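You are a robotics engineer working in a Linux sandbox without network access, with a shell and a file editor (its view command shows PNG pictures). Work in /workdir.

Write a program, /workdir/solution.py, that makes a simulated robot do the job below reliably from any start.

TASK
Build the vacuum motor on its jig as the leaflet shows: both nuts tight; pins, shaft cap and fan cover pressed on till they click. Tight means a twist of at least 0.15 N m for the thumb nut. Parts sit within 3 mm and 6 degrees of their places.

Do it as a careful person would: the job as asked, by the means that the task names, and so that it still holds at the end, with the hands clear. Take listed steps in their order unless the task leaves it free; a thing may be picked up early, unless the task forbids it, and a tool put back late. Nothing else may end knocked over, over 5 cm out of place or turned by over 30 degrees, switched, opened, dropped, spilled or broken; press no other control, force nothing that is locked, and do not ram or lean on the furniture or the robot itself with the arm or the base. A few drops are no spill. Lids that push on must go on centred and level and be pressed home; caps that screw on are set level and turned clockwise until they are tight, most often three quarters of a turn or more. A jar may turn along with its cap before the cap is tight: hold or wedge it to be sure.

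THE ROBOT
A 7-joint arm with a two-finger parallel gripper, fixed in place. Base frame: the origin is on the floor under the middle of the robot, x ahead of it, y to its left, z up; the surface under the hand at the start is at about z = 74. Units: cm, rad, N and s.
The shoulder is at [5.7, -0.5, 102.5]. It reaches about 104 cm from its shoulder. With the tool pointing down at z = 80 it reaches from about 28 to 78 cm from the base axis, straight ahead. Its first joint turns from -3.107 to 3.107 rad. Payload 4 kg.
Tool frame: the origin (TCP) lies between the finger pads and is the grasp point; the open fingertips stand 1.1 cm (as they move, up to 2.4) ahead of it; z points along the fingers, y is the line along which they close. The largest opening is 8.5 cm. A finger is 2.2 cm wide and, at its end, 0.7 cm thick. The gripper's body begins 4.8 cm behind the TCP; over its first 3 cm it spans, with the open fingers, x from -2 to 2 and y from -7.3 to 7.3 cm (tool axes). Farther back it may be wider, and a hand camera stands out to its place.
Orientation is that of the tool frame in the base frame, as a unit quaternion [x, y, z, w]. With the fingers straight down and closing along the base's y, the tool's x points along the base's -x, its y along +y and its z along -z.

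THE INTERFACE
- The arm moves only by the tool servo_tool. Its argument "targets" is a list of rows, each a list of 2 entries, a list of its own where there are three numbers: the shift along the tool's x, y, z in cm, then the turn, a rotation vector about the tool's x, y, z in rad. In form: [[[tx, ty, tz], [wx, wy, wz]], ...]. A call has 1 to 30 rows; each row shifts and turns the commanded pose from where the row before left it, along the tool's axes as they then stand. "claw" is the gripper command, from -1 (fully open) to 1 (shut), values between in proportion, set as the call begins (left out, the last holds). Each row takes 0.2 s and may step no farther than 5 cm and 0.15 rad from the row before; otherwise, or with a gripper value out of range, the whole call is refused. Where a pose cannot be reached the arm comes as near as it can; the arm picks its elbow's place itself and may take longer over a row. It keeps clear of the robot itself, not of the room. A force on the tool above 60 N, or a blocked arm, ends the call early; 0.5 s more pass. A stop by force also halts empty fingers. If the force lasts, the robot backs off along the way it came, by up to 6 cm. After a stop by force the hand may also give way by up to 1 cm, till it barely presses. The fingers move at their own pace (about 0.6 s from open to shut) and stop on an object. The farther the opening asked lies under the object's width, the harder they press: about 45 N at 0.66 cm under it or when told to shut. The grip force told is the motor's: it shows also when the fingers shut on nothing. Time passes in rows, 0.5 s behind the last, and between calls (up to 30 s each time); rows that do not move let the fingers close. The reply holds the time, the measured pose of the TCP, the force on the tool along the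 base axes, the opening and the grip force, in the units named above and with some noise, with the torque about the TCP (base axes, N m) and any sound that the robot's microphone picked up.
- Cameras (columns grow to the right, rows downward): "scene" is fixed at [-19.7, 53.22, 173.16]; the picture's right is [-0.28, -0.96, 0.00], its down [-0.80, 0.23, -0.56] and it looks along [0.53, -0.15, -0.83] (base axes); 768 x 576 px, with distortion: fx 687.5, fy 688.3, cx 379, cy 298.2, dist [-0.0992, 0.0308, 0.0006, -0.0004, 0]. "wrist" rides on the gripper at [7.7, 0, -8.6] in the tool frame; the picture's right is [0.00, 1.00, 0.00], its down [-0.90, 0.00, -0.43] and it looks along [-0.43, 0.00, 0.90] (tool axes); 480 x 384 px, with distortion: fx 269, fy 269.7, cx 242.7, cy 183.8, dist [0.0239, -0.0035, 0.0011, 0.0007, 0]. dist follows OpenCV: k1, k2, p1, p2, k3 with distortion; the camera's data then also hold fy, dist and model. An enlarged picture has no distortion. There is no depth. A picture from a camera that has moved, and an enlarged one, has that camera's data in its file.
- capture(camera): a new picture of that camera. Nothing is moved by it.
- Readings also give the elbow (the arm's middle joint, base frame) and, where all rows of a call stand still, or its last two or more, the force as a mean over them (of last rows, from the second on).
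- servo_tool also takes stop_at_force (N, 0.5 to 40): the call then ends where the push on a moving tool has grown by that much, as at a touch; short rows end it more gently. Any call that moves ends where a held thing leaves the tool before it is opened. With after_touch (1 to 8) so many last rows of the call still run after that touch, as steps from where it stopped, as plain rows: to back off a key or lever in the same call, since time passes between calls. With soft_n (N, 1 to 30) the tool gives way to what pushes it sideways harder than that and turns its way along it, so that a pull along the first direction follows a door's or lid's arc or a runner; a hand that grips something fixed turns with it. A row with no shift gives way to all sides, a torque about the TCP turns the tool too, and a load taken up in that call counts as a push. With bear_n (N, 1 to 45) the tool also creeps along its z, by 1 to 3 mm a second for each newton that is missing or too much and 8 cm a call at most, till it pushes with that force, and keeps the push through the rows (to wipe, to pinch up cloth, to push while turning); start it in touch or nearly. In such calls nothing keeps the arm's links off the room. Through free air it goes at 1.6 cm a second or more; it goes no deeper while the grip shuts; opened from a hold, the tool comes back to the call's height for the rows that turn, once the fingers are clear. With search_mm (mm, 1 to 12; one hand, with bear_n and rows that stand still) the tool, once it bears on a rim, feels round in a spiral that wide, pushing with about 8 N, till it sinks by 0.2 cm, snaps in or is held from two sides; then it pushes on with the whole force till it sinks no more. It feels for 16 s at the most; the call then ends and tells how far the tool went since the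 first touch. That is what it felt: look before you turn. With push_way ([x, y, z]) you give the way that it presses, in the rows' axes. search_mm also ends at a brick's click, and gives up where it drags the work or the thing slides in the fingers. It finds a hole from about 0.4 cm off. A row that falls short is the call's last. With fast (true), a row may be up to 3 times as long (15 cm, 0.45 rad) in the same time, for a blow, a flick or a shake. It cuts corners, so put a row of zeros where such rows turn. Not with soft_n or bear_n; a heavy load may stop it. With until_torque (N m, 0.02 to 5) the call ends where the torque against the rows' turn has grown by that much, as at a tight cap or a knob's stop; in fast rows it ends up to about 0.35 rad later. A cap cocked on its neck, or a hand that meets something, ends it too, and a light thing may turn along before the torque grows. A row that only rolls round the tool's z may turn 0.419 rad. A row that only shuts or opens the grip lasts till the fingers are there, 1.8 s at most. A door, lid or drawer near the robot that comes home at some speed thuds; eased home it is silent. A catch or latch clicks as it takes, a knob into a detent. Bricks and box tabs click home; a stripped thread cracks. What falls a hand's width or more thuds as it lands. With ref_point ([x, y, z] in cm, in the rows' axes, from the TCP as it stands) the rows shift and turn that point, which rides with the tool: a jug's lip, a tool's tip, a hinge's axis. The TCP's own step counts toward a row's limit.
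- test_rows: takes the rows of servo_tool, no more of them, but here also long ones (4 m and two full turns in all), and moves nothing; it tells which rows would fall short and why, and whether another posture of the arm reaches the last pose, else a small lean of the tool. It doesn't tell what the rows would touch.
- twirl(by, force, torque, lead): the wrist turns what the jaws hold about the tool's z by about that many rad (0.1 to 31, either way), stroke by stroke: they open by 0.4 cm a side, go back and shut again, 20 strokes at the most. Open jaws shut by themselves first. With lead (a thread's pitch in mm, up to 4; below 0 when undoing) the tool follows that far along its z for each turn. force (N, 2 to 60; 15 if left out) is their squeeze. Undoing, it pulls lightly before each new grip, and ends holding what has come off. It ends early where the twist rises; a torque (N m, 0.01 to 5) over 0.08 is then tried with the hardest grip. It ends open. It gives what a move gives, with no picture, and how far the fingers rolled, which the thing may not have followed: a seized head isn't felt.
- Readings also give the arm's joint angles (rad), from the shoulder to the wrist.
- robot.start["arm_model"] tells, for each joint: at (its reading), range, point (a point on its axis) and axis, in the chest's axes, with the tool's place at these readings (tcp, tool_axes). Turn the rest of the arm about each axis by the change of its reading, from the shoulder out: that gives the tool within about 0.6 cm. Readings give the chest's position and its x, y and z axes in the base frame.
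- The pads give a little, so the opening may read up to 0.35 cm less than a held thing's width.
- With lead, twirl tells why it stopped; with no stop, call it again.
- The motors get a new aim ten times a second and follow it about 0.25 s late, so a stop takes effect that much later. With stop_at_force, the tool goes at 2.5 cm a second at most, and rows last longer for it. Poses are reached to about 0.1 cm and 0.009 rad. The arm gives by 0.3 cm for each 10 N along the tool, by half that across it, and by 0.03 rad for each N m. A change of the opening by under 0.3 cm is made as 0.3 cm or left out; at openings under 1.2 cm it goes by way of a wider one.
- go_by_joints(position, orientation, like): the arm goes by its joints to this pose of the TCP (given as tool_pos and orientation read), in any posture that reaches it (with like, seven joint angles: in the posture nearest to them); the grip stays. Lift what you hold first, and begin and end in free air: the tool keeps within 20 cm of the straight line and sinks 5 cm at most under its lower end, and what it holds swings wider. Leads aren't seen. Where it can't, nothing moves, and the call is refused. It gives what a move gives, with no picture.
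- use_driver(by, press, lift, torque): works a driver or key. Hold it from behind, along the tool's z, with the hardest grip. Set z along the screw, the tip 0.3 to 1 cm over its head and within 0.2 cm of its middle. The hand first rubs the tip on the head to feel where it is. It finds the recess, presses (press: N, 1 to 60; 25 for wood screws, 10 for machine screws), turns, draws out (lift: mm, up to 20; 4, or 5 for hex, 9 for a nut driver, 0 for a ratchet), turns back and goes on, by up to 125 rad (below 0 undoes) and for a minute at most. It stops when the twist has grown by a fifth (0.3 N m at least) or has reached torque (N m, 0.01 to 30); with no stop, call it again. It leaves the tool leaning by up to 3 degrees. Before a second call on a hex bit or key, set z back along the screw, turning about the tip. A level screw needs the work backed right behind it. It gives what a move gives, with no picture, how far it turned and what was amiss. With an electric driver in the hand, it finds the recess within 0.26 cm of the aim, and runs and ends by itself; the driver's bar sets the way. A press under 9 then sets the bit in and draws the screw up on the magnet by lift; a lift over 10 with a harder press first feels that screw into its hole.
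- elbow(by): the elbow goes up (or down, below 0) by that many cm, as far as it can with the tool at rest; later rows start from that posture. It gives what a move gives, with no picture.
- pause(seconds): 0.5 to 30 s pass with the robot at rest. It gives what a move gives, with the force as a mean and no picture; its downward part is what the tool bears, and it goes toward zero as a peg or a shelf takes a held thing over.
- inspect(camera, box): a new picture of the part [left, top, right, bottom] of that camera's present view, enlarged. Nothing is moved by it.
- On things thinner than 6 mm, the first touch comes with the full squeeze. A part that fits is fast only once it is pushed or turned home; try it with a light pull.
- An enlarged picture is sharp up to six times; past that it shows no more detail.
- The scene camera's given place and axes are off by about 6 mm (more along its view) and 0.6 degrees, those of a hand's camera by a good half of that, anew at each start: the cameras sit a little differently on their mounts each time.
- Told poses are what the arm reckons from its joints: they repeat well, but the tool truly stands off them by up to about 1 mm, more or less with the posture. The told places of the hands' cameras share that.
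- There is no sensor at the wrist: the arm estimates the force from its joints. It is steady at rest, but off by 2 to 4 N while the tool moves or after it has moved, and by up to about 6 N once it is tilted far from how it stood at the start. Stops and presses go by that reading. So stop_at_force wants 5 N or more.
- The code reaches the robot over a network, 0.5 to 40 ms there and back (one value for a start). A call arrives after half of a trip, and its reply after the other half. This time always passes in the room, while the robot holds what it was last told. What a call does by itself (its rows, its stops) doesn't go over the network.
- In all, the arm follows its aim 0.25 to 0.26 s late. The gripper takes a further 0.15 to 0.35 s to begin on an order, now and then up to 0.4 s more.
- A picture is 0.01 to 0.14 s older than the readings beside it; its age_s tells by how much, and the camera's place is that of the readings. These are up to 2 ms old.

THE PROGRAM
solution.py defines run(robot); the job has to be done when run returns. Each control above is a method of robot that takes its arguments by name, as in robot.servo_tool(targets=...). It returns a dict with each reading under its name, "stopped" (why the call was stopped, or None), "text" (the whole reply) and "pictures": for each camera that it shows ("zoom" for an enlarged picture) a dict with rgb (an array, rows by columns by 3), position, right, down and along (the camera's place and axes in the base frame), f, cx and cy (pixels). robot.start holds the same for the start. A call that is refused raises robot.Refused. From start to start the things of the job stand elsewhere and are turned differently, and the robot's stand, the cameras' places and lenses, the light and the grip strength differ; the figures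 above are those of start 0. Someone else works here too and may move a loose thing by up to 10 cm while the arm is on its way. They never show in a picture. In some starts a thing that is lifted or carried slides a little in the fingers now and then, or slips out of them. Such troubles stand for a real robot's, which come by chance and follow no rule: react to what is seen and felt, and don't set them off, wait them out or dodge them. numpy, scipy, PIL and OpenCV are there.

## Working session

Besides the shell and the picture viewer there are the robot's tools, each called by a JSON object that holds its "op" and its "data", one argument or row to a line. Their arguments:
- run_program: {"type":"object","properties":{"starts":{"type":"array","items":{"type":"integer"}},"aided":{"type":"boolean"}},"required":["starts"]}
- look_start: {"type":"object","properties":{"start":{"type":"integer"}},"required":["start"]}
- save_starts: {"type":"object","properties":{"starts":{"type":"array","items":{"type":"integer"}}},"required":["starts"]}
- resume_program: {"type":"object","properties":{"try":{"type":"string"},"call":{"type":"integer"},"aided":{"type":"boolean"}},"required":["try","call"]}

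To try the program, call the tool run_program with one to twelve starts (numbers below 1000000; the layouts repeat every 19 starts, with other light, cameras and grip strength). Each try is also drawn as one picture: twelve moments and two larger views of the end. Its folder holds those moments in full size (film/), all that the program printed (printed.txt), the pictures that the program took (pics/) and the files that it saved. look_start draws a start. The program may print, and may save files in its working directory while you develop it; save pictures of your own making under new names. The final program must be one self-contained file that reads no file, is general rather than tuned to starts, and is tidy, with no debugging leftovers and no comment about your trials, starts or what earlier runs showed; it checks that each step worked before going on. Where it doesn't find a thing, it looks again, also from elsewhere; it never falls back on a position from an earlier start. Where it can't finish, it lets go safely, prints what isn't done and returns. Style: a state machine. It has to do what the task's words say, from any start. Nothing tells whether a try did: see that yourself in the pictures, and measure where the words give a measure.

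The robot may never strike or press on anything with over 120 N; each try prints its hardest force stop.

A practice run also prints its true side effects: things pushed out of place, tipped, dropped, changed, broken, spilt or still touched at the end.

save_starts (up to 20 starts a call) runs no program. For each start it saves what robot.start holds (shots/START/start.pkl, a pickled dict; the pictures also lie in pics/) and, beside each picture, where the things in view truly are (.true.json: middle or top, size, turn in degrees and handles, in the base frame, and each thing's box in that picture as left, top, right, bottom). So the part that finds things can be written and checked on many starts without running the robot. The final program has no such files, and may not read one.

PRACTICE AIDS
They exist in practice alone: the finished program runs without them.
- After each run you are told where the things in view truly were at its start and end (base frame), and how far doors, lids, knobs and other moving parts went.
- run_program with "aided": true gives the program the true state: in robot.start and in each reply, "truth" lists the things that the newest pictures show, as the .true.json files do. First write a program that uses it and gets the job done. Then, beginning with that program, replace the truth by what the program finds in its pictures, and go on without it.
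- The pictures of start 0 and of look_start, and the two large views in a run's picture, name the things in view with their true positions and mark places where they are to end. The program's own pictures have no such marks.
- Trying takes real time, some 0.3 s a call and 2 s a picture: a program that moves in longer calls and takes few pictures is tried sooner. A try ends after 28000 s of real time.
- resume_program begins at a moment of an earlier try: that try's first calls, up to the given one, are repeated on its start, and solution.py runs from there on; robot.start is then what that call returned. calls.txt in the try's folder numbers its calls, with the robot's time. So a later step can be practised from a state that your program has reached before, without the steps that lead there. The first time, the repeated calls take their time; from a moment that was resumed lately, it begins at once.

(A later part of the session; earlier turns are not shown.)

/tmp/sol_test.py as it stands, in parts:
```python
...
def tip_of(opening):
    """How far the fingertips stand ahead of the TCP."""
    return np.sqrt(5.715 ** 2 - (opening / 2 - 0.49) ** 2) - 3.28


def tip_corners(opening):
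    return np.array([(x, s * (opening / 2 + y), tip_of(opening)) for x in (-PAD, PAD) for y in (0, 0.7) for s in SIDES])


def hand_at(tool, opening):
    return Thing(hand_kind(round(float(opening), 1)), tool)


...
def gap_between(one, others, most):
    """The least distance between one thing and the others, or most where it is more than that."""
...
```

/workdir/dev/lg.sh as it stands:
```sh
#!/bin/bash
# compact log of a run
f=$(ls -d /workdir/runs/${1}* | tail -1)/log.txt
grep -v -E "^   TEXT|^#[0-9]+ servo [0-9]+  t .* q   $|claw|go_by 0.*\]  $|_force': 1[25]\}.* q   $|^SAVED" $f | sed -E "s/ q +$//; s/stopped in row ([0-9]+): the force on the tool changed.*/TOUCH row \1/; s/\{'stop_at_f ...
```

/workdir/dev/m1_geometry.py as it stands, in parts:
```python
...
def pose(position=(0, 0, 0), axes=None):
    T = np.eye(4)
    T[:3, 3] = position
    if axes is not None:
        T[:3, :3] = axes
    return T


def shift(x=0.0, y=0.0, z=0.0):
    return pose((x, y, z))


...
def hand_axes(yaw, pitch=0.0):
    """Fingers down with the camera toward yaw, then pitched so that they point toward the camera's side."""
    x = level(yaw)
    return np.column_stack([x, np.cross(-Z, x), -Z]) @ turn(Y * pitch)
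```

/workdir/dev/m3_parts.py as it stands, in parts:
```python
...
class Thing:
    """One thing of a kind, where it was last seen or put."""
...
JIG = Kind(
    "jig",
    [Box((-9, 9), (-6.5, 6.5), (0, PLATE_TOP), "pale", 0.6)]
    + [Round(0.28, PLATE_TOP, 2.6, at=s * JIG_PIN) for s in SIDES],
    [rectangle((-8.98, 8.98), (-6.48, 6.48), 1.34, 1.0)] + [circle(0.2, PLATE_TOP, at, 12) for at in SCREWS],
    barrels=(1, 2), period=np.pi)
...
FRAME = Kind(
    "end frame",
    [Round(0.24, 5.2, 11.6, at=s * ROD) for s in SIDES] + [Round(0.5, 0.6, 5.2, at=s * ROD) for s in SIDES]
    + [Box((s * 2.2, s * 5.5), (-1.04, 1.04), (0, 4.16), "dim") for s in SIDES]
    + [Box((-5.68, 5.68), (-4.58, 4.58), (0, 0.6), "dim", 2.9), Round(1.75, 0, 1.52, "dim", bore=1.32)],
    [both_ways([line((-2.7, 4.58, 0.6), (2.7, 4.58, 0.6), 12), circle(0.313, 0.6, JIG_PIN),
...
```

```bash
cd /workdir; cat dev/dbg.py; cat dev/look.py; cat dev/build.py
```

```text
"""development hooks: logging, pickling, drawing"""
import sys,os,time,pickle,copyreg,json
sys.path.insert(0,'/workdir/dev')
import m3_parts as P3, m4_vision as V, m6_hand as H
from m8_bench import *
np.set_printoptions(suppress=True,precision=3,linewidth=200)
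KINDS={k.name:k for k in vars(P3).values() if isinstance(k,Kind)}
def _kind(n,o=None): return KINDS[n] if o is None else hand_kind(o)
def _red(k):
    if k.name=='hand': return _kind,('hand',round(float(2*(k.solids[1].middle[1]-k.solids[1].half[1])),1))
    if k is not KINDS[k.name]: return _trace,(k.name,k.edges)
    return _kind,(k.name,)
def _trace(n,e):
    k=Kind.__new__(Kind); k.__dict__.update(KINDS[n].__dict__); k.edges=e; k.barrels=[]; return k
Kind.__copy__=lambda k:_trace(k.name,k.edges)
copyreg.pickle(Kind,_red)
def _pic(d,eye,hand): return Picture(d,eye,hand)
copyreg.pickle(Picture,lambda p:(_pic,({'rgb':p.rgb,'f':p.f,'cx':p.centre[0],'cy':p.centre[1]},p.eye,p.hand)))
def log(*a):
    with open('log.txt','a') as f: print(*a,file=f)
def overlay(p,things,others=(),gamma=.8,col=(255,0,255)):
    im=np.ascontiguousarray((255*(p.rgb[...,::-1]/255.)**gamma).astype(np.uint8))
    for t in things:
        E=shown_edges(t,p,others)
        for u in p.project(carry(t.pose,E[:,:3])): cv2.circle(im,(int(round(u[0]*8)),int(round(u[1]*8))),8,col,-1,cv2.LINE_AA,3)
    return im
def pstr(T): return '%s yaw %.1f tilt %.1f'%(T[:3,3].round(3),np.degrees(heading(T[:3,0])),np.degrees(angle_between(T[:3,2],Z)))
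NAMES={FRAME:'end frame',STATOR:'wound stator',ROTOR:'wound rotor',BRACKET:'fan bracket',SPACER:'shaft spacer',IMPELLER:'fan impeller',COLLAR:'flanged collar',SEAL:'inlet seal',BEARING:'motor bearing',HOLDER:'brush holder',CAP:'shaft cap',COVER:'fan cover',PIN:'lock pin',NUT:'thumb nut'}
class Spy:
    """logs every call"""
    def __init__(s,robot,n=0): s.r=robot; s.n=n; s.start=robot.start; s.Refused=robot.Refused
    def __getattr__(s,name):
        f=getattr(s.r,name)
        def g(**k):
            try: r=f(**k)
            except Exception as e:
                log('#%d+'%s.n,name,'REFUSED',e,{a:np.round(b,2).tolist() for a,b in k.items() if a!='targets'}); raise
            s.n+=1
            if name not in('inspect','capture'):
                o={a:(np.round(b,2).tolist() if not isinstance(b,(bool,str)) else b) for a,b in k.items() if a not in('targets','orientation','position')}
                known=('stopped','text','time','tool_pos','orientation','wrist_force','wrist_torque','opening','grip_force','joint angles','elbow','pictures','truth','stops so far','mean force','chest position','chest axes',"joints allow a turn about the tool's z of")
                if 'tool_pos' in r:
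                    log('#%d'%s.n,name[:5],len(k.get('targets',[])),o or '','t',r['time'],r['tool_pos'],'F',r['wrist_force'],'o',r['opening'],'q',np.round(r['joint angles'],1).tolist() if r['stopped'] or name[0]=='g' else '',r['stopped'] or '',{a:b for a,b in r.items() if a not in known} or '')
                else: log('#%d'%s.n,name,r['text'])
                if name=='twirl' or 'bear_n' in k: log('   TEXT',' / '.join(l for l in r['text'].split('\n') if not l.startswith(('time','tool_pos','orientation','joint','elbow','chest','opening'))))
            return r
        return g
import ma_build as MA, m8_bench as MB, mb_job as MJ, gzip, traceback
from mb_job import *
Assembly.name='work'
def _step(n): return [s for s in STEPS if s.name==n][0]
copyreg.pickle(Step,lambda s:(_step,(s.name,)))
def _grip(n,k): return GRIPS[KINDS[n]][k]
copyreg.pickle(Grip,lambda g:(_grip,[(k.name,v.index(g)) for k,v in GRIPS.items() if g in v][0]))
def _jpic(j,f,c,eye,hand): return Picture({'rgb':cv2.imdecode(j,1),'f':f,'cx':c[0],'cy':c[1]},eye,hand)
copyreg.pickle(Picture,lambda p:(_jpic,(cv2.imencode('.jpg',p.rgb,[1,96,cv2.IMWRITE_JPEG_SAMPLING_FACTOR,cv2.IMWRITE_JPEG_SAMPLING_FACTOR_444])[1],p.f,p.centre,p.eye,p.hand)))
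_fit=V.fit; SHOT=[0]; SPY=[None]; JOB=[None]
def spyfit(thing,pictures,spread,others=(),about=None,**k):
    r=_fit(thing,pictures,spread,others,about,**k); SHOT[0]+=1; n='f%04d_%03d'%(SPY[0].n if SPY[0] else 0,SHOT[0]%1000)
    ab=pose(thing.middle) if about is None else about; who=sys._getframe(1).f_code.co_name
    log('FIT',n,who,thing.kind.name,'step',step_of(inverse(ab)@r[0]@inverse(thing.pose)@ab),'borne %.2f'%r[1],pstr(r[0]))
    os.makedirs('fits',exist_ok=True)
    pickle.dump((thing,pictures,spread,others,about,r),open('fits/%s.pkl'%n,'wb'))
    return r
def save(job,name):
    arm=job.arm; r=arm.robot; arm.robot=job.robot=None; lens=arm.lens; arm.lens=dict(lens,rgb=np.zeros((384,480,0),np.uint8)); rep=arm.reply; arm.reply={k:v for k,v in rep.items() if k!='pictures'}
    os.makedirs('states',exist_ok=True)
    pickle.dump((job,r.n,name),gzip.open('states/%04d_%s.pkl'%(r.n,name),'wb',1)); arm.robot=job.robot=r; arm.lens=lens; arm.reply=rep
def load(f): return pickle.load(gzip.open(f,'rb'))
STATES='survey choose locate search plan grasp carry insert release check press accept recover put_down give_up'.split()
def hook():
    MA.fit=spyfit
    def wrap_state(name):
        f=getattr(Job,name)
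        def g(job):
            t=time.process_time()
            log('STATE',name,'#%d'%job.robot.n,'[%s]'%(job.todo[0].name if job.todo else ''),job.part and job.part.kind.name,str(job.trouble) if name=='recover' else '')
            if name not in('survey','locate','accept','release'): save(job,name)
            r=f(job); m=job.move
            if name=='plan' and r==job.grasp:
                T=m.thing.pose@m.grasp.tool; G=m.goal@m.grasp.tool
                log('PLAN',m.thing.kind.name,'->',m.target.step.name if m.target.step else 'socket' if m.target.entry else 'mat','cost %.2f'%m.cost,'w %.2f'%m.grasp.grip.width,'tilts %.0f %.0f'%tuple(np.degrees(np.arccos(-A[2,2].clip(-1,1))) for A in (T,G)),m.thing.middle.round(1),m.goal[:3,3].round(1),'cpu %.1f'%(time.process_time()-t))
            if name=='survey':
                b=job.bench; log('SURVEY jig',pstr(b.jig.pose),'err',step_of(job.arm.mount_error),'missing',[k.name for k in b.missing],'way',[p.kind.name for p in job.in_the_way],'leaf',b.leaflet and pstr(b.leaflet.pose),'cpu %.1f'%(time.process_time()-t))
            if name=='check' and job.part in job.bench.loose: log('CHECK',m.target.step.name if m.target.step else 'stand','h %.2f aside %.2f tilt %.3f'%offsets(job.part.pose,m.goal,m.target.way),r.__name__)
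            if name=='insert': log('INSERTED h %.2f aside %.2f tilt %.3f'%offsets(job.part.pose,m.sighted@m.goal,m.target.way))
            return r
        g.__name__=name; setattr(Job,name,g)
    for n in STATES: wrap_state(n)
    fm=Bench.find_missing
    def find_missing(b,pictures,*a,**k):
        os.makedirs('fits',exist_ok=True); pickle.dump((pictures,b.things(),b.missing,b.floor),open('fits/find%04d.pkl'%SPY[0].n,'wb')); old=list(b.loose); t=time.process_time()
        fm(b,pictures,*a,**k); log('FOUND',[(t.kind.name,t.middle.round(1).tolist(),round(t.pose[2,2],1)) for t in b.loose if t not in old][:4],'missing',[k.name for k in b.missing],'cpu %.1f'%(time.process_time()-t))
    Bench.find_missing=find_missing
    MJ.print=lambda *a:log('SAY',*a)
def start(robot,resume=None,until=None):
    hook()
    if resume:
        job,n,name=load(resume); job.robot=job.arm.robot=SPY[0]=Spy(robot,n)
    else:
        SPY[0]=Spy(robot); job=Job(SPY[0]); name='survey'
    if until:
        acc=Job.accept
        def accept(j):
            r=acc(j); return None if len(j.bench.built)>=until else r
        Job.accept=accept
    try: job.run(getattr(job,name))
    except Exception: log('CRASH',traceback.format_exc()); raise
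from dbg import *
import glob
# look.py run start scale fitnumber... : overlays of fit results drawn after enlarging -> /tmp/v/f.png
def big(p,things,k=2,others=()):
    im=cv2.resize(np.ascontiguousarray((255*(p.rgb[...,::-1]/255.)**.75).astype(np.uint8)),None,fx=k,fy=k,interpolation=cv2.INTER_CUBIC)
    for t in things:
        E=shown_edges(t,p,others)
        for u in (p.project(carry(t.pose,E[:,:3]))+.5)*k-.5: cv2.circle(im,(int(round(u[0]*8)),int(round(u[1]*8))),8,(255,0,255),-1,cv2.LINE_AA,3)
    return im
if __name__=='__main__':
    ims=[]
    for n in sys.argv[4:]:
        f=glob.glob('../runs/%s_start%s/fits/f%s*.pkl'%(sys.argv[1],sys.argv[2],n)); f.sort()
        th,ps,sp,ot,ab,r=pickle.load(open(f[0],'rb')); ims+=[big(p,[Thing(th.kind,r[0])],float(sys.argv[3]),[o for o in ot if o is not th]) for p in ps]
    w=max(1,int(1600/ims[0].shape[1])); w=min(w,len(ims)); ims=[cv2.resize(i,ims[0].shape[1::-1]) for i in ims]; ims+=[ims[0]*0]*(-len(ims)%w)
    cv2.imwrite('/tmp/v/f.png',np.vstack([np.hstack(ims[k:k+w]) for k in range(0,len(ims),w)]))
import re,sys
MODS='m1_geometry m2_shapes m3_parts m4_vision m5_finder m6_hand m7_arm m8_bench m9_plan ma_build mb_job'.split()
parts=[re.sub(r'^from m\w+ import \*\n+','',open('/workdir/dev/%s.py'%m).read()).rstrip()+'\n' for m in MODS]
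open(sys.argv[1] if len(sys.argv)>1 else '/workdir/solution.py','w').write('\n\n'.join(parts))
```

```bash
cd /workdir; python dev/sm.py 034 23 -v | head -60; dev/lg.sh 034_start23 200 | grep -n "lower bearing" | head; 
```

```text
== 034_start23 done 1 t 470.9
#50 FOUND [('fan bracket', [37.6, 56.0, 75.6], np.float64(1.0)), ('impeller', [49.3, 41.3, 75.1], np.float64(1.0)), ('fan cover', [97.4, 19.8, 76.8], np.float64(1.0)), ('end frame', [38.0, 23.9, 79.9], np
#83 FOUND [] missing ['brush holder'] cpu 5.1
SURVEY jig [56.862 24.245 74.081] yaw 135.8 tilt 0.1 err [ 0.227 -0.046 -0.205 -0.012 -0.005 -0.013] missing ['brush holder'] way [] leaf [69.124 41.053 73.978] yaw -44.7 tilt 60.0 cpu 118.1
#86 end frame -> end frame cost 0.34 w 2.08 tilts 0 0 [38.2 24. 79.9] [56.9 24.2 75.5] cpu 0.1
#108 CHECK end frame h -0.04 aside 0.04 tilt 0.006 accept
#110 bearing -> lower bearing cost 2.67 w 2.47 tilts 45 45 [52.1 15.2 74.5] [56.9 24.3 76.4] cpu 12.7
#118 lower bearing: the fingers did not get the bearing
#120 bearing -> mat cost 6.60 w 2.47 tilts 0 0 [52.9 15.7 74.5] [25.5 49.5 74.1] cpu 11.8
#137 bearing -> lower bearing cost 2.68 w 2.47 tilts 45 45 [25.4 49.5 74.5] [56.9 24.3 76.4] cpu 14.0
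#147 lower bearing: the fingers did not get the bearing
#151 bearing -> lower bearing cost 2.79 w 2.47 tilts 45 45 [26.2 50. 74.5] [56.9 24.3 76.4] cpu 13.7
#161 lower bearing: the fingers did not get the bearing
#164 bearing -> lower bearing cost 3.49 w 2.47 tilts 45 45 [25.6 49.6 74.5] [56.9 24.3 76.4] cpu 13.8
#170 lower bearing: the fingers met something on their way to the bearing
#172 bearing -> mat cost 7.03 w 2.47 tilts 0 0 [25.6 49.6 74.4] [21. 52.5 74.1] cpu 13.6
#189 bearing -> lower bearing cost 2.69 w 2.47 tilts 45 45 [21.1 52.9 74.5] [56.9 24.3 76.4] cpu 13.5
#198 lower bearing: the fingers did not get the bearing
#201 bearing -> lower bearing cost 2.70 w 2.47 tilts 45 45 [21.8 53.2 74.5] [56.9 24.3 76.4] cpu 13.3
#210 lower bearing: the fingers did not get the bearing
#212 bearing -> lower bearing cost 3.50 w 2.47 tilts 45 45 [21.4 53.3 74.4] [56.9 24.3 76.4] cpu 13.2
#220 lower bearing: the fingers did not get the bearing
#222 Not done: lower bearing, stator, rotor, first brush holder, second brush holder, first lock pin, second lo
33:STATE choose #109 [lower bearing] end frame 
34:STATE locate #109 [lower bearing] bearing 
36:STATE plan #111 [lower bearing] bearing 
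37:PLAN bearing -> lower bearing cost 2.67 w 2.47 tilts 45 45 [52.1 15.2 74.5] [56.9 24.3 76.4] cpu 12.7
38:STATE grasp #111 [lower bearing] bearing 
40:SAY lower bearing: the fingers did not get the bearing
41:STATE recover #118 [lower bearing] bearing the fingers did not get the bearing
42:STATE choose #119 [lower bearing] bearing 
43:STATE locate #119 [lower bearing] bearing 
45:STATE plan #121 [lower bearing] bearing 
```

```bash
cd /workdir; python dev/sm.py 034 25 -v | head -70
```

```text
== 034_start25 done 8 t 1336.0
#51 FOUND [('fan bracket', [28.4, 59.1, 75.5], np.float64(1.0)), ('impeller', [40.6, 42.7, 75.1], np.float64(1.0)), ('fan cover', [89.0, 14.7, 76.8], np.float64(1.0)), ('end frame', [29.5, 28.6, 79.8], np
SURVEY jig [46.392 27.935 74.048] yaw 134.7 tilt 0.1 err [-0.297 -0.041 -0.09 0. 0.004 0. ] missing [] way [] leaf [54.335 48.535 74.028] yaw -47.6 tilt 60.0 cpu 83.3
#53 end frame -> end frame cost 0.42 w 2.08 tilts 0 0 [29.5 28.7 79.8] [46.4 27.9 75.4] cpu 0.1
#73 CHECK end frame h -0.01 aside 0.05 tilt 0.002 accept
#75 bearing -> lower bearing cost 2.64 w 2.47 tilts 45 45 [37.6 17.9 74.4] [46.4 28. 76.3] cpu 14.8
#84 lower bearing: the fingers did not get the bearing
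#86 bearing -> lower bearing cost 2.64 w 2.47 tilts 45 45 [37.4 19. 74.4] [46.4 28. 76.3] cpu 13.8
#95 lower bearing: the fingers did not get the bearing
#97 bearing -> lower bearing cost 3.05 w 2.47 tilts 45 45 [38.4 18.1 74.4] [46.4 28. 76.3] cpu 14.2
#122 CHECK lower bearing h 0.55 aside 0.09 tilt 0.012 press
#145 CHECK lower bearing h 0.09 aside 0.01 tilt 0.002 accept
#147 stator -> stator cost 0.52 w 5.80 tilts 0 0 [21.9 43.7 76.3] [46.4 28. 79.8] cpu 0.1
#168 CHECK stator h 0.06 aside 0.02 tilt 0.028 accept
#170 rotor -> mat cost 5.96 w 3.96 tilts 0 0 [78.2 -6.7 76. ] [25.3 39.8 76. ] cpu 8.1
#188 rotor -> socket cost 2.04 w 3.96 tilts 45 45 [19.6 43.5 76. ] [63.8 8.3 74.4] cpu 0.2
#209 CHECK stand h 0.00 aside 0.03 tilt 0.011 plan
#209 rotor -> rotor cost 0.01 w 0.80 tilts 1 0 [63.8 8.3 81.3] [46.4 28. 75.9] cpu 0.2
#230 CHECK rotor h 0.05 aside 0.12 tilt 0.012 accept
#232 brush holder -> mat cost 3.53 w 5.80 tilts 0 0 [44.3 17.8 74.7] [19.5 48.5 74. ] cpu 7.2
#253 brush holder -> first brush holder cost 0.83 w 2.00 tilts 0 0 [19.5 48. 74.7] [49.7 24.7 77.8] cpu 0.1
#275 CHECK first brush holder h -0.04 aside 0.10 tilt 0.002 accept
#280 brush holder -> second brush holder cost 1.03 w 2.00 tilts 0 0 [67.3 24.6 74.7] [43.1 31.3 77.8] cpu 0.1
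#303 CHECK second brush holder h -0.06 aside 0.05 tilt 0.010 accept
#305 lock pin -> mat cost 7.06 w 1.17 tilts 0 0 [71.4 -8.4 74.6] [ 61.1 -11.7 74.6] cpu 66.4
#322 lock pin -> socket cost 2.95 w 1.17 tilts 45 45 [ 61.6 -10.6 74.6] [59.7 12.5 75.7] cpu 2.1
#346 CHECK stand h 0.03 aside 0.04 tilt 0.007 plan
#346 lock pin -> first lock pin cost 1.06 w 1.17 tilts 0 0 [59.7 12.5 77. ] [49.7 24.6 78.1] cpu 2.2
#370 CHECK first lock pin h 0.67 aside 0.04 tilt 0.012 press
#390 CHECK first lock pin h 0.03 aside 0.02 tilt 0.006 accept
#394 lock pin -> socket cost 2.70 w 1.17 tilts 30 60 [ 78.9 -13.7 74.6] [56.6 15.6 75.7] cpu 1.4
#414 CHECK stand h 0.04 aside 0.09 tilt 0.004 plan
#414 lock pin -> second lock pin cost 1.06 w 1.17 tilts 0 0 [56.5 15.7 77. ] [43.1 31.3 78.1] cpu 2.1
#427 second lock pin: the lock pin has slid too far in the fingers
#429 servo 7 t 847.0 [43.52, 30.9, 85.72] F [-0.2, 0.3, 2.9] o 1.15 q [1.0, 0.6, 0.3, 1.7, 0.1, 0.9, -1.6] stopped in row 7: the force on the tool passed its limit at 60 N (the readings are from after the stop); the commanded pose is now the measured one {'sto
#443 second lock pin: the lock pin doesn't go in
#452 second lock pin: the lock pin doesn't go in
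#462 search second lock pin] lock pin 
#465 FOUND [('lock pin', [61.8, 12.6, 77.8], np.float64(0.0))] missing [] cpu 2.1
#468 lock pin -> socket cost 3.61 w 1.17 tilts 30 60 [61.9 12.7 77.8] [56.6 15.6 75.7] cpu 66.1
#492 CHECK stand h -0.00 aside 0.06 tilt 0.004 plan
#492 lock pin -> second lock pin cost 2.43 w 1.17 tilts 0 0 [56.6 15.7 77. ] [43.1 31.3 78.1] cpu 5.9
#517 CHECK second lock pin h 0.69 aside 0.04 tilt 0.018 press
#537 CHECK second lock pin h 0.10 aside 0.03 tilt 0.008 accept
#539 fan bracket -> fan bracket cost 0.66 w 3.54 tilts 0 0 [28.4 59.2 75.5] [46.4 27.9 83.6] cpu 0.7
#557 fan bracket: the fan bracket doesn't go in
#567 fan bracket: the fan bracket doesn't go in
#577 fan bracket: the fan bracket doesn't go in
#585 fan bracket -> fan bracket cost 1.78 w 3.54 tilts 0 0 [21. 53.9 75.9] [46.4 27.9 83.6] cpu 0.4
#588 fan bracket: the fan bracket doesn't show under the fingers
#591 fan bracket -> fan bracket cost 1.89 w 3.54 tilts 0 0 [21. 53.9 75.9] [46.4 27.9 83.6] cpu 18.5
#594 fan bracket: the fan bracket doesn't show under the fingers
#597 fan bracket -> fan bracket cost 1.89 w 3.54 tilts 0 0 [21. 53.9 75.9] [46.4 27.9 83.6] cpu 26.6
#600 fan bracket: the fan bracket doesn't show under the fingers
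#603 fan bracket -> fan bracket cost 1.78 w 3.54 tilts 0 0 [21. 53.9 75.9] [46.4 27.9 83.6] cpu 0.4
#606 fan bracket: the fan bracket doesn't show under the fingers
#609 Not done: fan bracket, upper bearing, first thumb nut, second thumb nut, spacer, impeller, collar, shaft c
```

```bash
cd /workdir; python dev/sm.py 034 24 -v | cut -c1-150 | head -90; grep -h "PLAN bearing" runs/03[1-4]*/log.txt | cut -c1-120
```

```text
== 034_start24 done 18 t 2012.8
#51 FOUND [('fan bracket', [71.0, 73.9, 75.4], np.float64(1.0)), ('impeller', [61.2, 54.6, 75.0], np.float64(1.0)), ('fan cover', [55.0, -15.3, 76.7],
SURVEY jig [52.488 32.055 73.953] yaw 89.8 tilt 0.1 err [ 0.264 -0.37 -0.475 0.001 -0.003 0.001] missing [] way ['thumb nut', 'lock pin'] leaf [76.048
#53 lock pin -> mat cost 7.55 w 1.17 tilts 0 0 [53.4 35.7 75.9] [43.3 55.4 74.5] cpu 33.9
#70 thumb nut -> mat cost 2.38 w 2.14 tilts 15 15 [60.1 32.8 74.8] [36. 54. 74.] cpu 1.2
#87 end frame -> end frame cost 0.41 w 2.08 tilts 0 0 [40.3 43.4 79.8] [52.5 32.1 75.4] cpu 0.1
#107 CHECK end frame h 0.01 aside 0.03 tilt 0.003 accept
#110 bearing -> lower bearing cost 2.65 w 2.47 tilts 45 45 [35.5 12. 74.4] [52.5 32.1 76.3] cpu 12.8
#129 lower bearing: the bearing doesn't go in
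#137 lower bearing: the bearing doesn't go in
#149 CHECK lower bearing h 0.33 aside 0.02 tilt 0.019 press
#163 servo 4 t 321.0 [52.48, 32.08, 79.61] F [0.1, 0.1, 2.2] o 0.97 q [0.6, 0.8, -0.0, 1.4, 0.0, 0.9, 0.1] stopped in row 4: the force on the tool pas
#172 CHECK lower bearing h 0.07 aside 0.01 tilt 0.002 accept
#174 stator -> mat cost 5.06 w 5.80 tilts 14 14 [44.9 68.7 76.3] [39. 43.5 74. ] cpu 3.8
#182 stator: the fingers did not get the stator
#184 stator -> mat cost 5.61 w 5.80 tilts 14 14 [44.9 68.7 76.3] [39. 43.5 74. ] cpu 3.7
#192 stator: the fingers did not get the stator
#195 stator -> mat cost 6.39 w 5.80 tilts 33 33 [44.9 68.8 76.2] [39. 43.5 74. ] cpu 3.9
#212 stator -> stator cost 0.48 w 5.80 tilts 0 0 [38.7 44. 76.2] [52.5 32. 79.7] cpu 0.1
#232 CHECK stator h 0.10 aside 0.04 tilt 0.003 accept
#236 rotor -> socket cost 3.74 w 3.96 tilts 33 60 [40.6 -5.2 75.9] [51. 5.8 74.4] cpu 0.4
#256 CHECK stand h 0.06 aside 0.04 tilt 0.009 plan
#256 rotor -> rotor cost 0.01 w 0.80 tilts 1 0 [51. 5.9 81.3] [52.5 32.1 75.9] cpu 0.3
#280 rotor: the rotor sits askew
#284 rotor -> rotor cost 0.06 w 0.80 tilts 2 0 [52.4 32.1 83. ] [52.5 32.1 75.9] cpu 0.2
#305 rotor: the rotor sits askew
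#311 rotor -> rotor cost 0.07 w 0.80 tilts 2 0 [52.4 32.2 82.9] [52.5 32.1 75.9] cpu 0.3
#325 CHECK rotor h 0.02 aside 0.11 tilt 0.014 accept
#329 brush holder -> first brush holder cost 1.06 w 2.00 tilts 0 0 [34.2 25.7 74.7] [52.5 27.4 77.7] cpu 0.1
#351 CHECK first brush holder h -0.02 aside 0.03 tilt 0.003 accept
#356 brush holder -> mat cost 3.36 w 2.00 tilts 15 15 [67. 37.6 74.6] [37.8 46.9 74. ] cpu 7.6
#373 brush holder -> second brush holder cost 0.76 w 2.00 tilts 0 0 [37.5 46.5 74.7] [52.5 36.8 77.7] cpu 0.1
#393 CHECK second brush holder h -0.08 aside 0.06 tilt 0.002 accept
#398 lock pin -> socket cost 3.01 w 1.17 tilts 45 45 [37.6 32. 74.5] [51. 16.1 75.6] cpu 55.7
#401 first lock pin: the lock pin doesn't show under the fingers
#407 search first lock pin] lock pin 
#409 FOUND [('lock pin', [36.6, 24.3, 74.5], np.float64(-0.0))] missing [] cpu 0.8
#413 lock pin -> socket cost 3.00 w 1.17 tilts 45 45 [36.7 24.2 74.5] [51. 16.1 75.6] cpu 1.3
#438 CHECK stand h 0.07 aside 0.06 tilt 0.002 plan
#438 lock pin -> first lock pin cost 0.86 w 1.17 tilts 0 0 [51. 16.1 77. ] [52.5 27.4 78. ] cpu 1.6
#450 first lock pin: the lock pin doesn't show as it was taken
#471 CHECK first lock pin h 0.68 aside 0.05 tilt 0.009 press
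#490 CHECK first lock pin h 0.08 aside 0.06 tilt 0.006 accept
#495 lock pin -> socket cost 2.84 w 1.17 tilts 30 60 [42. 55.6 74.5] [51. 11.7 75.6] cpu 2.6
#522 CHECK stand h 0.07 aside 0.01 tilt 0.010 plan
#522 lock pin -> second lock pin cost 0.88 w 1.17 tilts 1 0 [51. 11.8 77. ] [52.6 36.7 78. ] cpu 1.7
#547 CHECK second lock pin h 0.56 aside 0.04 tilt 0.005 press
#567 CHECK second lock pin h 0.08 aside 0.04 tilt 0.006 accept
#572 fan bracket -> fan bracket cost 3.74 w 3.54 tilts 60 60 [70.9 73.9 75.5] [52.4 32. 83.6] cpu 0.4
#596 CHECK fan bracket h 0.01 aside 0.06 tilt 0.001 accept
#598 bearing -> upper bearing cost 1.22 w 2.47 tilts 0 0 [71.6 -4.4 74.4] [52.4 32. 85.9] cpu 3.9
#618 CHECK upper bearing h -0.03 aside 0.03 tilt 0.009 press
#635 CHECK upper bearing h -0.04 aside 0.01 tilt 0.013 accept
#641 thumb nut -> first thumb nut cost 0.45 w 2.14 tilts 0 0 [56.5 8. 74.8] [55.9 32. 85.6] cpu 0.2
#668 CHECK first thumb nut h 0.02 aside 0.06 tilt 0.014 accept
#670 thumb nut -> second thumb nut cost 0.45 w 2.14 tilts 0 0 [36.1 54.1 74.8] [49. 32.1 85.6] cpu 0.2
#697 CHECK second thumb nut h 0.02 aside 0.07 tilt 0.006 accept
#702 spacer -> spacer cost 0.91 w 1.70 tilts 0 0 [67.9 28. 74.4] [52.4 32. 86.7] cpu 4.3
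#722 CHECK spacer h -0.02 aside 0.02 tilt 0.005 accept
#727 impeller -> impeller cost 0.61 w 3.56 tilts 15 15 [61.2 54.6 75. ] [52.4 32. 87.7] cpu 0.3
#747 CHECK impeller h 0.04 aside 0.05 tilt 0.003 accept
#750 collar -> collar cost 1.66 w 1.48 tilts 0 0 [41. 2.2 74.4] [52.4 32. 87.9] cpu 4.4
#770 CHECK collar h 0.05 aside 0.06 tilt 0.008 accept
#772 shaft cap -> mat cost 3.79 w 1.40 tilts 30 60 [60.9 11.8 74.6] [37.5 48. 74. ] cpu 0.2
#790 shaft cap -> shaft cap cost 0.90 w 1.40 tilts 0 0 [37.6 48. 75. ] [52.4 32.1 88.8] cpu 2.9
#810 CHECK shaft cap h 0.18 aside 0.05 tilt 0.005 press
#826 CHECK shaft cap h 0.07 aside 0.03 tilt 0.007 accept
#828 fan cover -> fan cover cost 0.17 w 4.34 tilts 0 0 [ 55. -15.4 76.7] [52.5 32.1 85.4] cpu 0.2
#848 fan cover: the fan cover sits askew
#851 fan cover -> fan cover cost 0.24 w 4.34 tilts 0 0 [52.8 32.1 88.3] [52.4 32.1 85.4] cpu 0.3
#871 CHECK fan cover h 0.16 aside 0.05 tilt 0.014 press
#891 CHECK fan cover h 0.10 aside 0.03 tilt 0.010 accept
#893 inlet seal -> inlet seal cost 1.17 w 0.92 tilts 0 0 [66.6 21.4 74.4] [52.4 32.1 89.7] cpu 2.4
#914 CHECK inlet seal h 0.72 aside 0.01 tilt 0.012 press
#928 CHECK inlet seal h 0.02 aside 0.02 tilt 0.003 accept
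#928 The motor is built.
PLAN bearing -> lower bearing cost 2.65 w 2.47 tilts 45 45 [35.4 21.5 74.5] [46.4 34.9 76.4] cpu 14.1
PLAN bearing -> lower bearing cost 2.66 w 2.47 tilts 45 45 [44.8 19.5 74.4] [49.9 31.5 76.3] cpu 15.2
PLAN bearing -> lower bearing cost 2.67 w 2.47 tilts 45 45 [48.1 16.1 74.4] [56.9 24.4 76.4] cpu 14.6
PLAN bearing -> mat cost 2.26 w 2.47 tilts 15 15 [79.4 12.5 74.5] [28.5 49.5 74.1] cpu 0.9
PLAN bearing -> mat cost 1.41 w 2.47 tilts 0 0 [28.5 49.5 74.5] [22.5 51.  74.1] cpu 1.0
PLAN bearing -> lower bearing cost 2.72 w 2.47 tilts 45 45 [59.  23.6 74.5] [60.4 35.1 76.4] cpu 14.3
PLAN bearing -> lower bearing cost 2.67 w 2.47 tilts 45 45 [52.1 15.2 74.5] [56.9 24.3 76.4] cpu 12.7
PLAN bearing -> mat cost 6.60 w 2.47 tilts 0 0 [52.9 15.7 74.5] [25.5 49.5 74.1] cpu 11.8
PLAN bearing -> lower bearing cost 2.68 w 2.47 tilts 45 45 [25.4 49.5 74.5] [56.9 24.3 76.4] cpu 14.0
PLAN bearing -> lower bearing cost 2.79 w 2.47 tilts 45 45 [26.2 50.  74.5] [56.9 24.3 76.4] cpu 13.7
PLAN bearing -> lower bearing cost 3.49 w 2.47 tilts 45 45 [25.6 49.6 74.5] [56.9 24.3 76.4] cpu 13.8
PLAN bearing -> mat cost 7.03 w 2.47 tilts 0 0 [25.6 49.6 74.4] [21.  52.5 74.1] cpu 13.6
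PLAN bearing -> lower bearing cost 2.69 w 2.47 tilts 45 45 [21.1 52.9 74.5] [56.9 24.3 76.4] cpu 13.5
PLAN bearing -> lower bearing cost 2.70 w 2.47 tilts 45 45 [21.8 53.2 74.5] [56.9 24.3 76.4] cpu 13.3
PLAN bearing -> lower bearing cost 3.50 w 2.47 tilts 45 45 [21.4 53.3 74.4] [56.9 24.3 76.4] cpu 13.2
PLAN bearing -> lower bearing cost 2.65 w 2.47 tilts 45 45 [35.5 12.  74.4] [52.5 32.1 76.3] cpu 12.8
PLAN bearing -> upper bearing cost 1.22 w 2.47 tilts 0 0 [71.6 -4.4 74.4] [52.4 32.  85.9] cpu 3.9
PLAN bearing -> lower bearing cost 2.64 w 2.47 tilts 45 45 [37.6 17.9 74.4] [46.4 28.  76.3] cpu 14.8
PLAN bearing -> lower bearing cost 2.64 w 2.47 tilts 45 45 [37.4 19.  74.4] [46.4 28.  76.3] cpu 13.8
PLAN bearing -> lower bearing cost 3.05 w 2.47 tilts 45 45 [38.4 18.1 74.4] [46.4 28.  76.3] cpu 14.2
PLAN bearing -> lower bearing cost 2.67 w 2.47 tilts 45 45 [48.1 16.1 74.4] [56.9 24.5 76.3] cpu 14.6
```

```bash
cd /workdir/dev; cat > /tmp/a1.py <<'E'
from dbg import *
fr=Thing(FRAME,shift(z=0)); jig=Thing(JIG,shift(z=-1.4))
for rel in (0.45,0.62,1.0):
  print('release',rel)
  for pitch in (0,10,20,30,-10,-20,-30):
    row=[]
    for yaw in range(0,91,10):
        A=hand_axes(np.radians(yaw),np.radians(pitch))
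        tipz=0.9+rel+0.2
        w=2.47
        c=tip_corners(w)@A.T
        # tip centre over the bearing centre
        p=np.array([0,0,tipz-c[:,2].min()]); p[:2]=-(A@[0,0,tip_of(w)-0.3])[:2]
        T=pose(p,A)
        g=min(gap_between(hand_at(T,o),[fr],1.0) for o in (2.5,3.0))
        row.append(g)
    print(pitch,np.round(row,2))
E
python /tmp/a1.py 2>&1 | tail -30 || true; PYTHONPATH=/workdir/dev python /tmp/a1.py
```

```text
Traceback (most recent call last):
  File "/tmp/a1.py", line 1, in <module>
    from dbg import *
ModuleNotFoundError: No module named 'dbg'Traceback (most recent call last):
  File "/tmp/a1.py", line 1, in <module>
    from dbg import *
  File "/workdir/dev/dbg.py", line 4, in <module>
    import m3_parts as P3, m4_vision as V, m6_hand as H
  File "/workdir/dev/m3_parts.py", line 1, in <module>
    from m2_shapes import *
  File "/workdir/dev/m2_shapes.py", line 1, in <module>
    from m1_geometry import *
  File "/workdir/dev/m1_geometry.py", line 8, in <module>
    import cv2
ModuleNotFoundError: No module named 'cv2'
```

```bash
cd /workdir/dev; echo $PYTHONPATH; cat > /workdir/dev/py <<'E'
#!/bin/bash
PYTHONPATH=/workdir/dev:$PYTHONPATH exec python "$@"
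E
chmod +x py; ./py /tmp/a1.py
```

```text
release 0.45
0 [-0.24 -1.63 -0.04 -0.49 -0.06 -0.19 -0.35 -0.72 -0.73 -0.65]
10 [-0.21 -0.21 -0.06 -0.21 -0.27 -0.35 -0.54 -0.77 -0.74 -0.65]
20 [-0.17 -0.2  -0.06 -0.31 -0.46 -0.46 -0.66 -0.82 -0.74 -0.65]
30 [ 0.03 -0.15 -0.14 -0.32 -0.61 -0.63 -0.74 -0.86 -0.74 -0.65]
-10 [-0.21 -0.21 -0.06 -0.21 -0.27 -0.35 -0.54 -0.77 -0.74 -0.65]
-20 [-0.17 -0.2  -0.06 -0.31 -0.46 -0.46 -0.66 -0.82 -0.74 -0.65]
-30 [ 0.03 -0.15 -0.14 -0.32 -0.61 -0.63 -0.74 -0.86 -0.74 -0.65]
release 0.62
0 [-0.24 -1.63 -0.04 -0.49 -0.06 -0.19 -0.35 -0.72 -0.73 -0.65]
10 [-0.21 -0.21 -0.06 -0.21 -0.19 -0.32 -0.48 -0.77 -0.74 -0.65]
20 [-0.17 -0.2  -0.06 -0.26 -0.32 -0.42 -0.55 -0.82 -0.74 -0.65]
30 [ 0.15 -0.15 -0.14 -0.32 -0.49 -0.5  -0.6  -0.86 -0.74 -0.65]
-10 [-0.21 -0.21 -0.06 -0.21 -0.19 -0.32 -0.48 -0.77 -0.74 -0.65]
-20 [-0.17 -0.2  -0.06 -0.26 -0.32 -0.42 -0.55 -0.82 -0.74 -0.65]
-30 [ 0.15 -0.15 -0.14 -0.32 -0.49 -0.5  -0.6  -0.86 -0.74 -0.65]
release 1.0
0 [-0.24 -1.63 -0.04 -0.49 -0.06 -0.19 -0.35 -0.72 -0.73 -0.65]
10 [-0.21 -0.21 -0.05 -0.21 -0.19 -0.32 -0.48 -0.74 -0.74 -0.65]
20 [-0.17 -0.2  -0.06 -0.21 -0.29 -0.42 -0.55 -0.75 -0.74 -0.65]
30 [ 0.15 -0.19 -0.08 -0.32 -0.37 -0.5  -0.6  -0.75 -0.74 -0.65]
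-10 [-0.21 -0.21 -0.05 -0.21 -0.19 -0.32 -0.48 -0.74 -0.74 -0.65]
-20 [-0.17 -0.2  -0.06 -0.21 -0.29 -0.42 -0.55 -0.75 -0.74 -0.65]
-30 [ 0.15 -0.19 -0.08 -0.32 -0.37 -0.5  -0.6  -0.75 -0.74 -0.65]
```

```bash
cd /workdir; dev/lg.sh 034_start24 200 | sed -n '/STATE plan #111/,/STATE accept #173/p' | grep -v "^STATE \(choose\|locate\)" | cut -c1-190
```

```text
STATE plan #111 [lower bearing] bearing 
PLAN bearing -> lower bearing cost 2.65 w 2.47 tilts 45 45 [35.5 12. 74.4] [52.5 32.1 76.3] cpu 12.8
STATE grasp #111 [lower bearing] bearing 
FIT f0114_031 take bearing step [ 0.048 -0.036 -0. 0. -0. -0. ] borne 0.86 [35.57 11.969 73.95 ] yaw -0.0 tilt 0.0
FIT f0118_032 look_in_hand bearing step [-0.154 0. -0.096 -0.008 0.175 0.1 ] borne 0.82 [35.796 12.041 74.208] yaw -4.1 tilt 10.9
FIT f0118_033 look_in_hand bearing step [-0.006 0.002 -0. -0. -0.001 0. ] borne 0.61 [35.546 11.986 73.954] yaw -0.0 tilt 0.0
FIT f0118_034 look_in_hand bearing step [0. 0. 0. 0. 0. 0.] borne 0.80 [35.797 12.041 74.208] yaw -4.1 tilt 11.0
STATE carry #119 [lower bearing] bearing 
FIT f0124_035 look_in_hand bearing step [-0.002 0. 0.026 0.001 0.001 -0.018] borne 0.73 [52.477 32.169 78.834] yaw -134.6 tilt 0.8
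FIT f0124_036 look_in_hand bearing step [ 0.01 0. 0. 0. -0. -0. ] borne 0.72 [52.455 32.143 78.838] yaw -135.1 tilt 0.3
FIT f0124_037 look_in_hand bearing step [ 0.023 0.001 -0. -0. -0. -0.001] borne 0.63 [52.456 32.149 78.824] yaw -135.1 tilt 0.3
FIT f0125_038 sight work step [-0.036 0.002 0.009 -0. 0. -0. ] borne 0.60 [-0.041 0.01 0.01 ] yaw -0.0 tilt 0.0
STATE insert #125 [lower bearing] bearing 
#128 servo 3 saf10 [52.52, 30.97, 79.42] F [0.6, 0.1, 5.9] o 2.55
#129 servo 5 {'bear_n': 12, } [52.52, 30.96, 79.4] F [0.4, -0.6, 12.5] o 2.55
SAY lower bearing: the bearing doesn't go in
STATE recover #129 [lower bearing] bearing the bearing doesn't go in
STATE carry #130 [lower bearing] bearing 
FIT f0132_039 look_in_hand bearing step [ 0.01 -0. 0.016 -0.001 0.003 0.008] borne 0.94 [52.456 32.058 78.799] yaw -135.4 tilt 0.6
FIT f0132_040 look_in_hand bearing step [ 0.016 0.001 0. -0. -0. 0. ] borne 0.94 [52.466 32.045 78.803] yaw -135.2 tilt 0.3
FIT f0132_041 look_in_hand bearing step [ 0.018 0.001 -0. 0. 0.001 0.002] borne 0.86 [52.463 32.054 78.799] yaw -135.2 tilt 0.4
FIT f0133_042 sight work step [-0.041 -0.006 0.007 -0. 0. 0.001] borne 0.59 [-0.022 -0.037 0.007] yaw 0.0 tilt 0.0
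STATE insert #133 [lower bearing] bearing 
#136 servo 3 saf10 [52.51, 30.92, 79.4] F [-0.2, -0.9, 6.2] o 2.55
#137 servo 5 {'bear_n': 12, } [52.54, 30.94, 79.4] F [0.3, -1.7, 9.8] o 2.55
SAY lower bearing: the bearing doesn't go in
STATE recover #137 [lower bearing] bearing the bearing doesn't go in
STATE carry #138 [lower bearing] bearing 
FIT f0140_043 look_in_hand bearing step [ 0.105 0. 0.074 -0. 0.009 0.001] borne 0.91 [52.496 31.983 78.736] yaw -135.5 tilt 0.7
FIT f0140_044 look_in_hand bearing step [-0.019 -0.001 -0. 0. 0.001 -0. ] borne 0.51 [52.487 32.005 78.876] yaw -135.4 tilt 0.3
FIT f0140_045 look_in_hand bearing step [0. 0.001 0. 0. 0.006 0.001] borne 0.83 [52.494 31.975 78.737] yaw -135.5 tilt 1.1
FIT f0141_046 sight work step [-0.04 -0.006 0.002 -0. 0. -0. ] borne 0.64 [-0.05 0.01 0.002] yaw -0.0 tilt 0.0
STATE insert #141 [lower bearing] bearing 
#144 servo 3 saf10 [52.58, 30.89, 79.41] F [0.7, 0.3, 6.0] o 2.55
INSERTED h 0.70 aside 0.08 tilt 0.004
STATE release #144 [lower bearing] bearing 
STATE check #146 [lower bearing] bearing 
FIT f0150_047 sight work step [-0.002 -0.009 -0.006 0. -0. 0.002] borne 0.62 [ 0.052 -0.098 -0.007] yaw 0.1 tilt 0.0
FIT f0150_048 examine bearing step [ 0.009 0.003 0.331 0.013 -0.014 -0. ] borne 0.71 [52.527 32.055 76.578] yaw -135.2 tilt 1.2
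FIT f0150_049 examine bearing step [ 0.014 0.014 -0.273 0.009 -0.011 -0. ] borne 0.69 [52.531 32.063 76.594] yaw -135.2 tilt 0.9
CHECK lower bearing h 0.33 aside 0.02 tilt 0.019 press
STATE press #150 [lower bearing] bearing 
#156 servo 2 saf10 [52.59, 32.03, 81.17] F [0.9, -0.2, 0.9] o 1.36
#157 servo 3 saf10 [52.45, 32.07, 80.5] F [1.4, -0.3, 0.8] o 1.36
#158 servo 6 saf8 [52.52, 32.12, 80.06] F [0.2, 0.1, 1.4] o 1.36 q [0.6, 0.8, -0.0, 1.4, 0.0, 0.9, 0.1] TOUCH row 5
#163 servo 4 [52.48, 32.08, 79.61] F [0.1, 0.1, 2.2] o 0.97 q [0.6, 0.8, -0.0, 1.4, 0.0, 0.9, 0.1] stopped in row 4: the force on the tool passed its limit at 60 N (the readings are from aft
STATE check #166 [lower bearing] bearing 
FIT f0173_050 sight work step [-0.03 -0. 0.007 -0. -0. 0.002] borne 0.69 [ 0.024 -0.089 0.007] yaw 0.1 tilt 0.0
FIT f0173_051 examine bearing step [ 0.008 0.011 0.074 0.001 -0.002 -0. ] borne 0.92 [52.491 32.058 76.334] yaw -135.1 tilt 0.2
FIT f0173_052 examine bearing step [ 0.007 0.012 -0.543 0.001 -0.002 -0. ] borne 0.92 [52.49 32.058 76.337] yaw -135.1 tilt 0.2
CHECK lower bearing h 0.07 aside 0.01 tilt 0.002 accept
STATE accept #173 [lower bearing] bearing 
```

```bash
cd /workdir; sed -n '/STATE plan #111/,/STATE choose #119/p;/STATE plan #139/,/STATE choose #148/p' runs/034_start23/log.txt | cut -c1-260; sed -n '/STATE plan #76/,/STATE choose #85/p' runs/034_start25/log.txt | cut -c1-260;  sed -n '/STATE plan #98/,/STATE carry/p' runs/034_start25/log.txt | cut -c1-260
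```

```text
STATE plan #111 [lower bearing] bearing 
PLAN bearing -> lower bearing cost 2.67 w 2.47 tilts 45 45 [52.1 15.2 74.5] [56.9 24.3 76.4] cpu 12.7
STATE grasp #111 [lower bearing] bearing 
#112 servo 1 {'claw': 0.19} t 210.3 [46.92, 17.21, 84.7] F [1.8, -1.0, -2.8] o 3.44 q   
#113 servo 15  t 214.2 [51.88, 14.18, 80.84] F [0.2, 0.1, -0.5] o 3.44 q   
FIT f0114_015 take bearing step [-0.207 -0.121 -0.005 -0.    -0.     0.   ] borne 0.76 [51.904 15.051 74.07 ] yaw 0.0 tilt 0.0
#115 servo 2 {'stop_at_force': 15} t 216.1 [51.73, 14.12, 78.33] F [1.5, 0.8, -0.4] o 3.44 q   
#116 servo 4 {'stop_at_force': 12} t 217.4 [51.71, 14.16, 76.9] F [0.4, -0.5, 0.1] o 3.44 q   
#117 servo 1 {'claw': 1.0} t 219.2 [51.7, 13.89, 77.16] F [0.3, -0.1, 1.3] o 0.0 q [-0.4, 0.9, -0.3, 2.0, -1.2, 0.6, -0.4] stopped in row 1: the held thing left the tool; the commanded pose is now the measured one {'stopped in row 1': 'the held thing left the 
#118 servo 1 {'claw': 0.19} t 220.4 [51.7, 13.89, 77.15] F [0.2, -0.4, 0.3] o 3.47 q   
SAY lower bearing: the fingers did not get the bearing
STATE recover #118 [lower bearing] bearing the fingers did not get the bearing
#119 servo 2  t 221.3 [51.71, 13.89, 81.15] F [1.4, -0.8, 0.3] o 3.47 q   
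STATE choose #119 [lower bearing] bearing 
STATE plan #76 [lower bearing] bearing 
PLAN bearing -> lower bearing cost 2.64 w 2.47 tilts 45 45 [37.6 17.9 74.4] [46.4 28.  76.3] cpu 14.8
STATE grasp #76 [lower bearing] bearing 
#77 servo 1 {'claw': 0.19} t 161.5 [39.31, 12.76, 84.68] F [-0.8, 1.6, -0.4] o 3.43 q   
#78 go_by 0 {'like': [-0.24, 0.68, -0.36, 2.08, -0.41, 0.79, 0.53]} t 165.1 [33.88, 15.1, 82.1] F [-1.0, 1.7, -0.3] o 3.43 q [-0.2, 0.7, -0.4, 2.1, -0.4, 0.8, 0.5]  
#79 go_by 0 {'like': [-0.11, 0.76, 0.0, 2.1, -0.98, 0.91, -0.33]} t 168.3 [37.79, 17.09, 80.78] F [-0.9, -0.3, -0.3] o 3.43 q [-0.1, 0.8, -0.0, 2.1, -1.0, 0.9, -0.3]  
FIT f0080_015 take bearing step [ 0.082 -0.15  -0.005 -0.    -0.    -0.   ] borne 0.88 [37.651 17.793 74.037] yaw -0.0 tilt 0.0
#81 servo 2 {'stop_at_force': 15} t 170.1 [37.85, 16.89, 78.28] F [-0.7, -0.3, 0.6] o 3.43 q   
#82 servo 5 {'stop_at_force': 12} t 171.6 [37.81, 16.91, 76.73] F [-0.2, 0.1, -0.3] o 3.43 q   
#83 servo 1 {'claw': 1.0} t 173.2 [37.96, 16.76, 76.99] F [-0.2, -2.9, 6.3] o 0.0 q   
#84 servo 1 {'claw': 0.19} t 174.9 [37.97, 16.75, 77.01] F [1.5, 0.6, -0.4] o 3.46 q   
SAY lower bearing: the fingers did not get the bearing
STATE recover #84 [lower bearing] bearing the fingers did not get the bearing
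#85 servo 2  t 175.8 [37.88, 16.95, 80.77] F [-1.9, 0.8, -1.8] o 3.46 q   
STATE choose #85 [lower bearing] bearing 
STATE plan #98 [lower bearing] bearing 
PLAN bearing -> lower bearing cost 3.05 w 2.47 tilts 45 45 [38.4 18.1 74.4] [46.4 28.  76.3] cpu 14.2
STATE grasp #98 [lower bearing] bearing 
#99 servo 1 {'claw': 0.19} t 226.7 [39.14, 13.98, 84.55] F [-0.7, 2.2, -0.6] o 3.46 q   
#100 servo 2  t 228.1 [39.1, 13.99, 87.58] F [-0.3, 1.5, -2.0] o 3.46 q   
#101 go_by 0 {'like': [0.13, 0.8, 0.0, 1.55, -0.45, 1.47, -0.45]} t 234.8 [39.19, 17.67, 87.55] F [-0.3, 0.3, -1.2] o 3.46 q [0.1, 0.8, 0.0, 1.5, -0.4, 1.5, -0.4]  
#102 servo 3  t 235.9 [39.15, 17.68, 80.75] F [0.1, 0.4, 0.4] o 3.46 q   
FIT f0103_019 take bearing step [ 0.185 -0.032 -0.005 -0.    -0.     0.   ] borne 0.81 [38.558 18.042 74.028] yaw -0.0 tilt 0.0
#104 servo 2 {'stop_at_force': 15} t 237.7 [39.39, 17.66, 78.27] F [-0.2, -0.1, -0.1] o 3.46 q   
#105 servo 5 {'stop_at_force': 12} t 239.3 [39.32, 17.57, 76.73] F [0.4, 0.1, 0.2] o 3.46 q   
#106 servo 1 {'claw': 1.0} t 240.4 [39.33, 17.57, 76.74] F [0.7, 0.0, 0.3] o 2.52 q   
FIT f0107_020 look_in_hand bearing step [-0.013 -0.013  0.101 -0.003 -0.022 -0.014] borne 0.73 [38.496 18.161 73.958] yaw 0.7 tilt 1.4
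FIT f0107_021 look_in_hand bearing step [ 0.031 -0.002  0.     0.     0.    -0.   ] borne 0.71 [38.599 18.068 74.006] yaw 0.0 tilt 0.0
FIT f0107_022 look_in_hand bearing step [ 0.037 -0.029  0.    -0.     0.002 -0.   ] borne 0.71 [38.601 18.098 73.993] yaw 0.0 tilt 0.1
#108 servo 2  t 241.5 [39.36, 17.59, 79.77] F [0.2, 0.2, -1.8] o 2.52 q   
STATE carry #108 [lower bearing] bearing 
```

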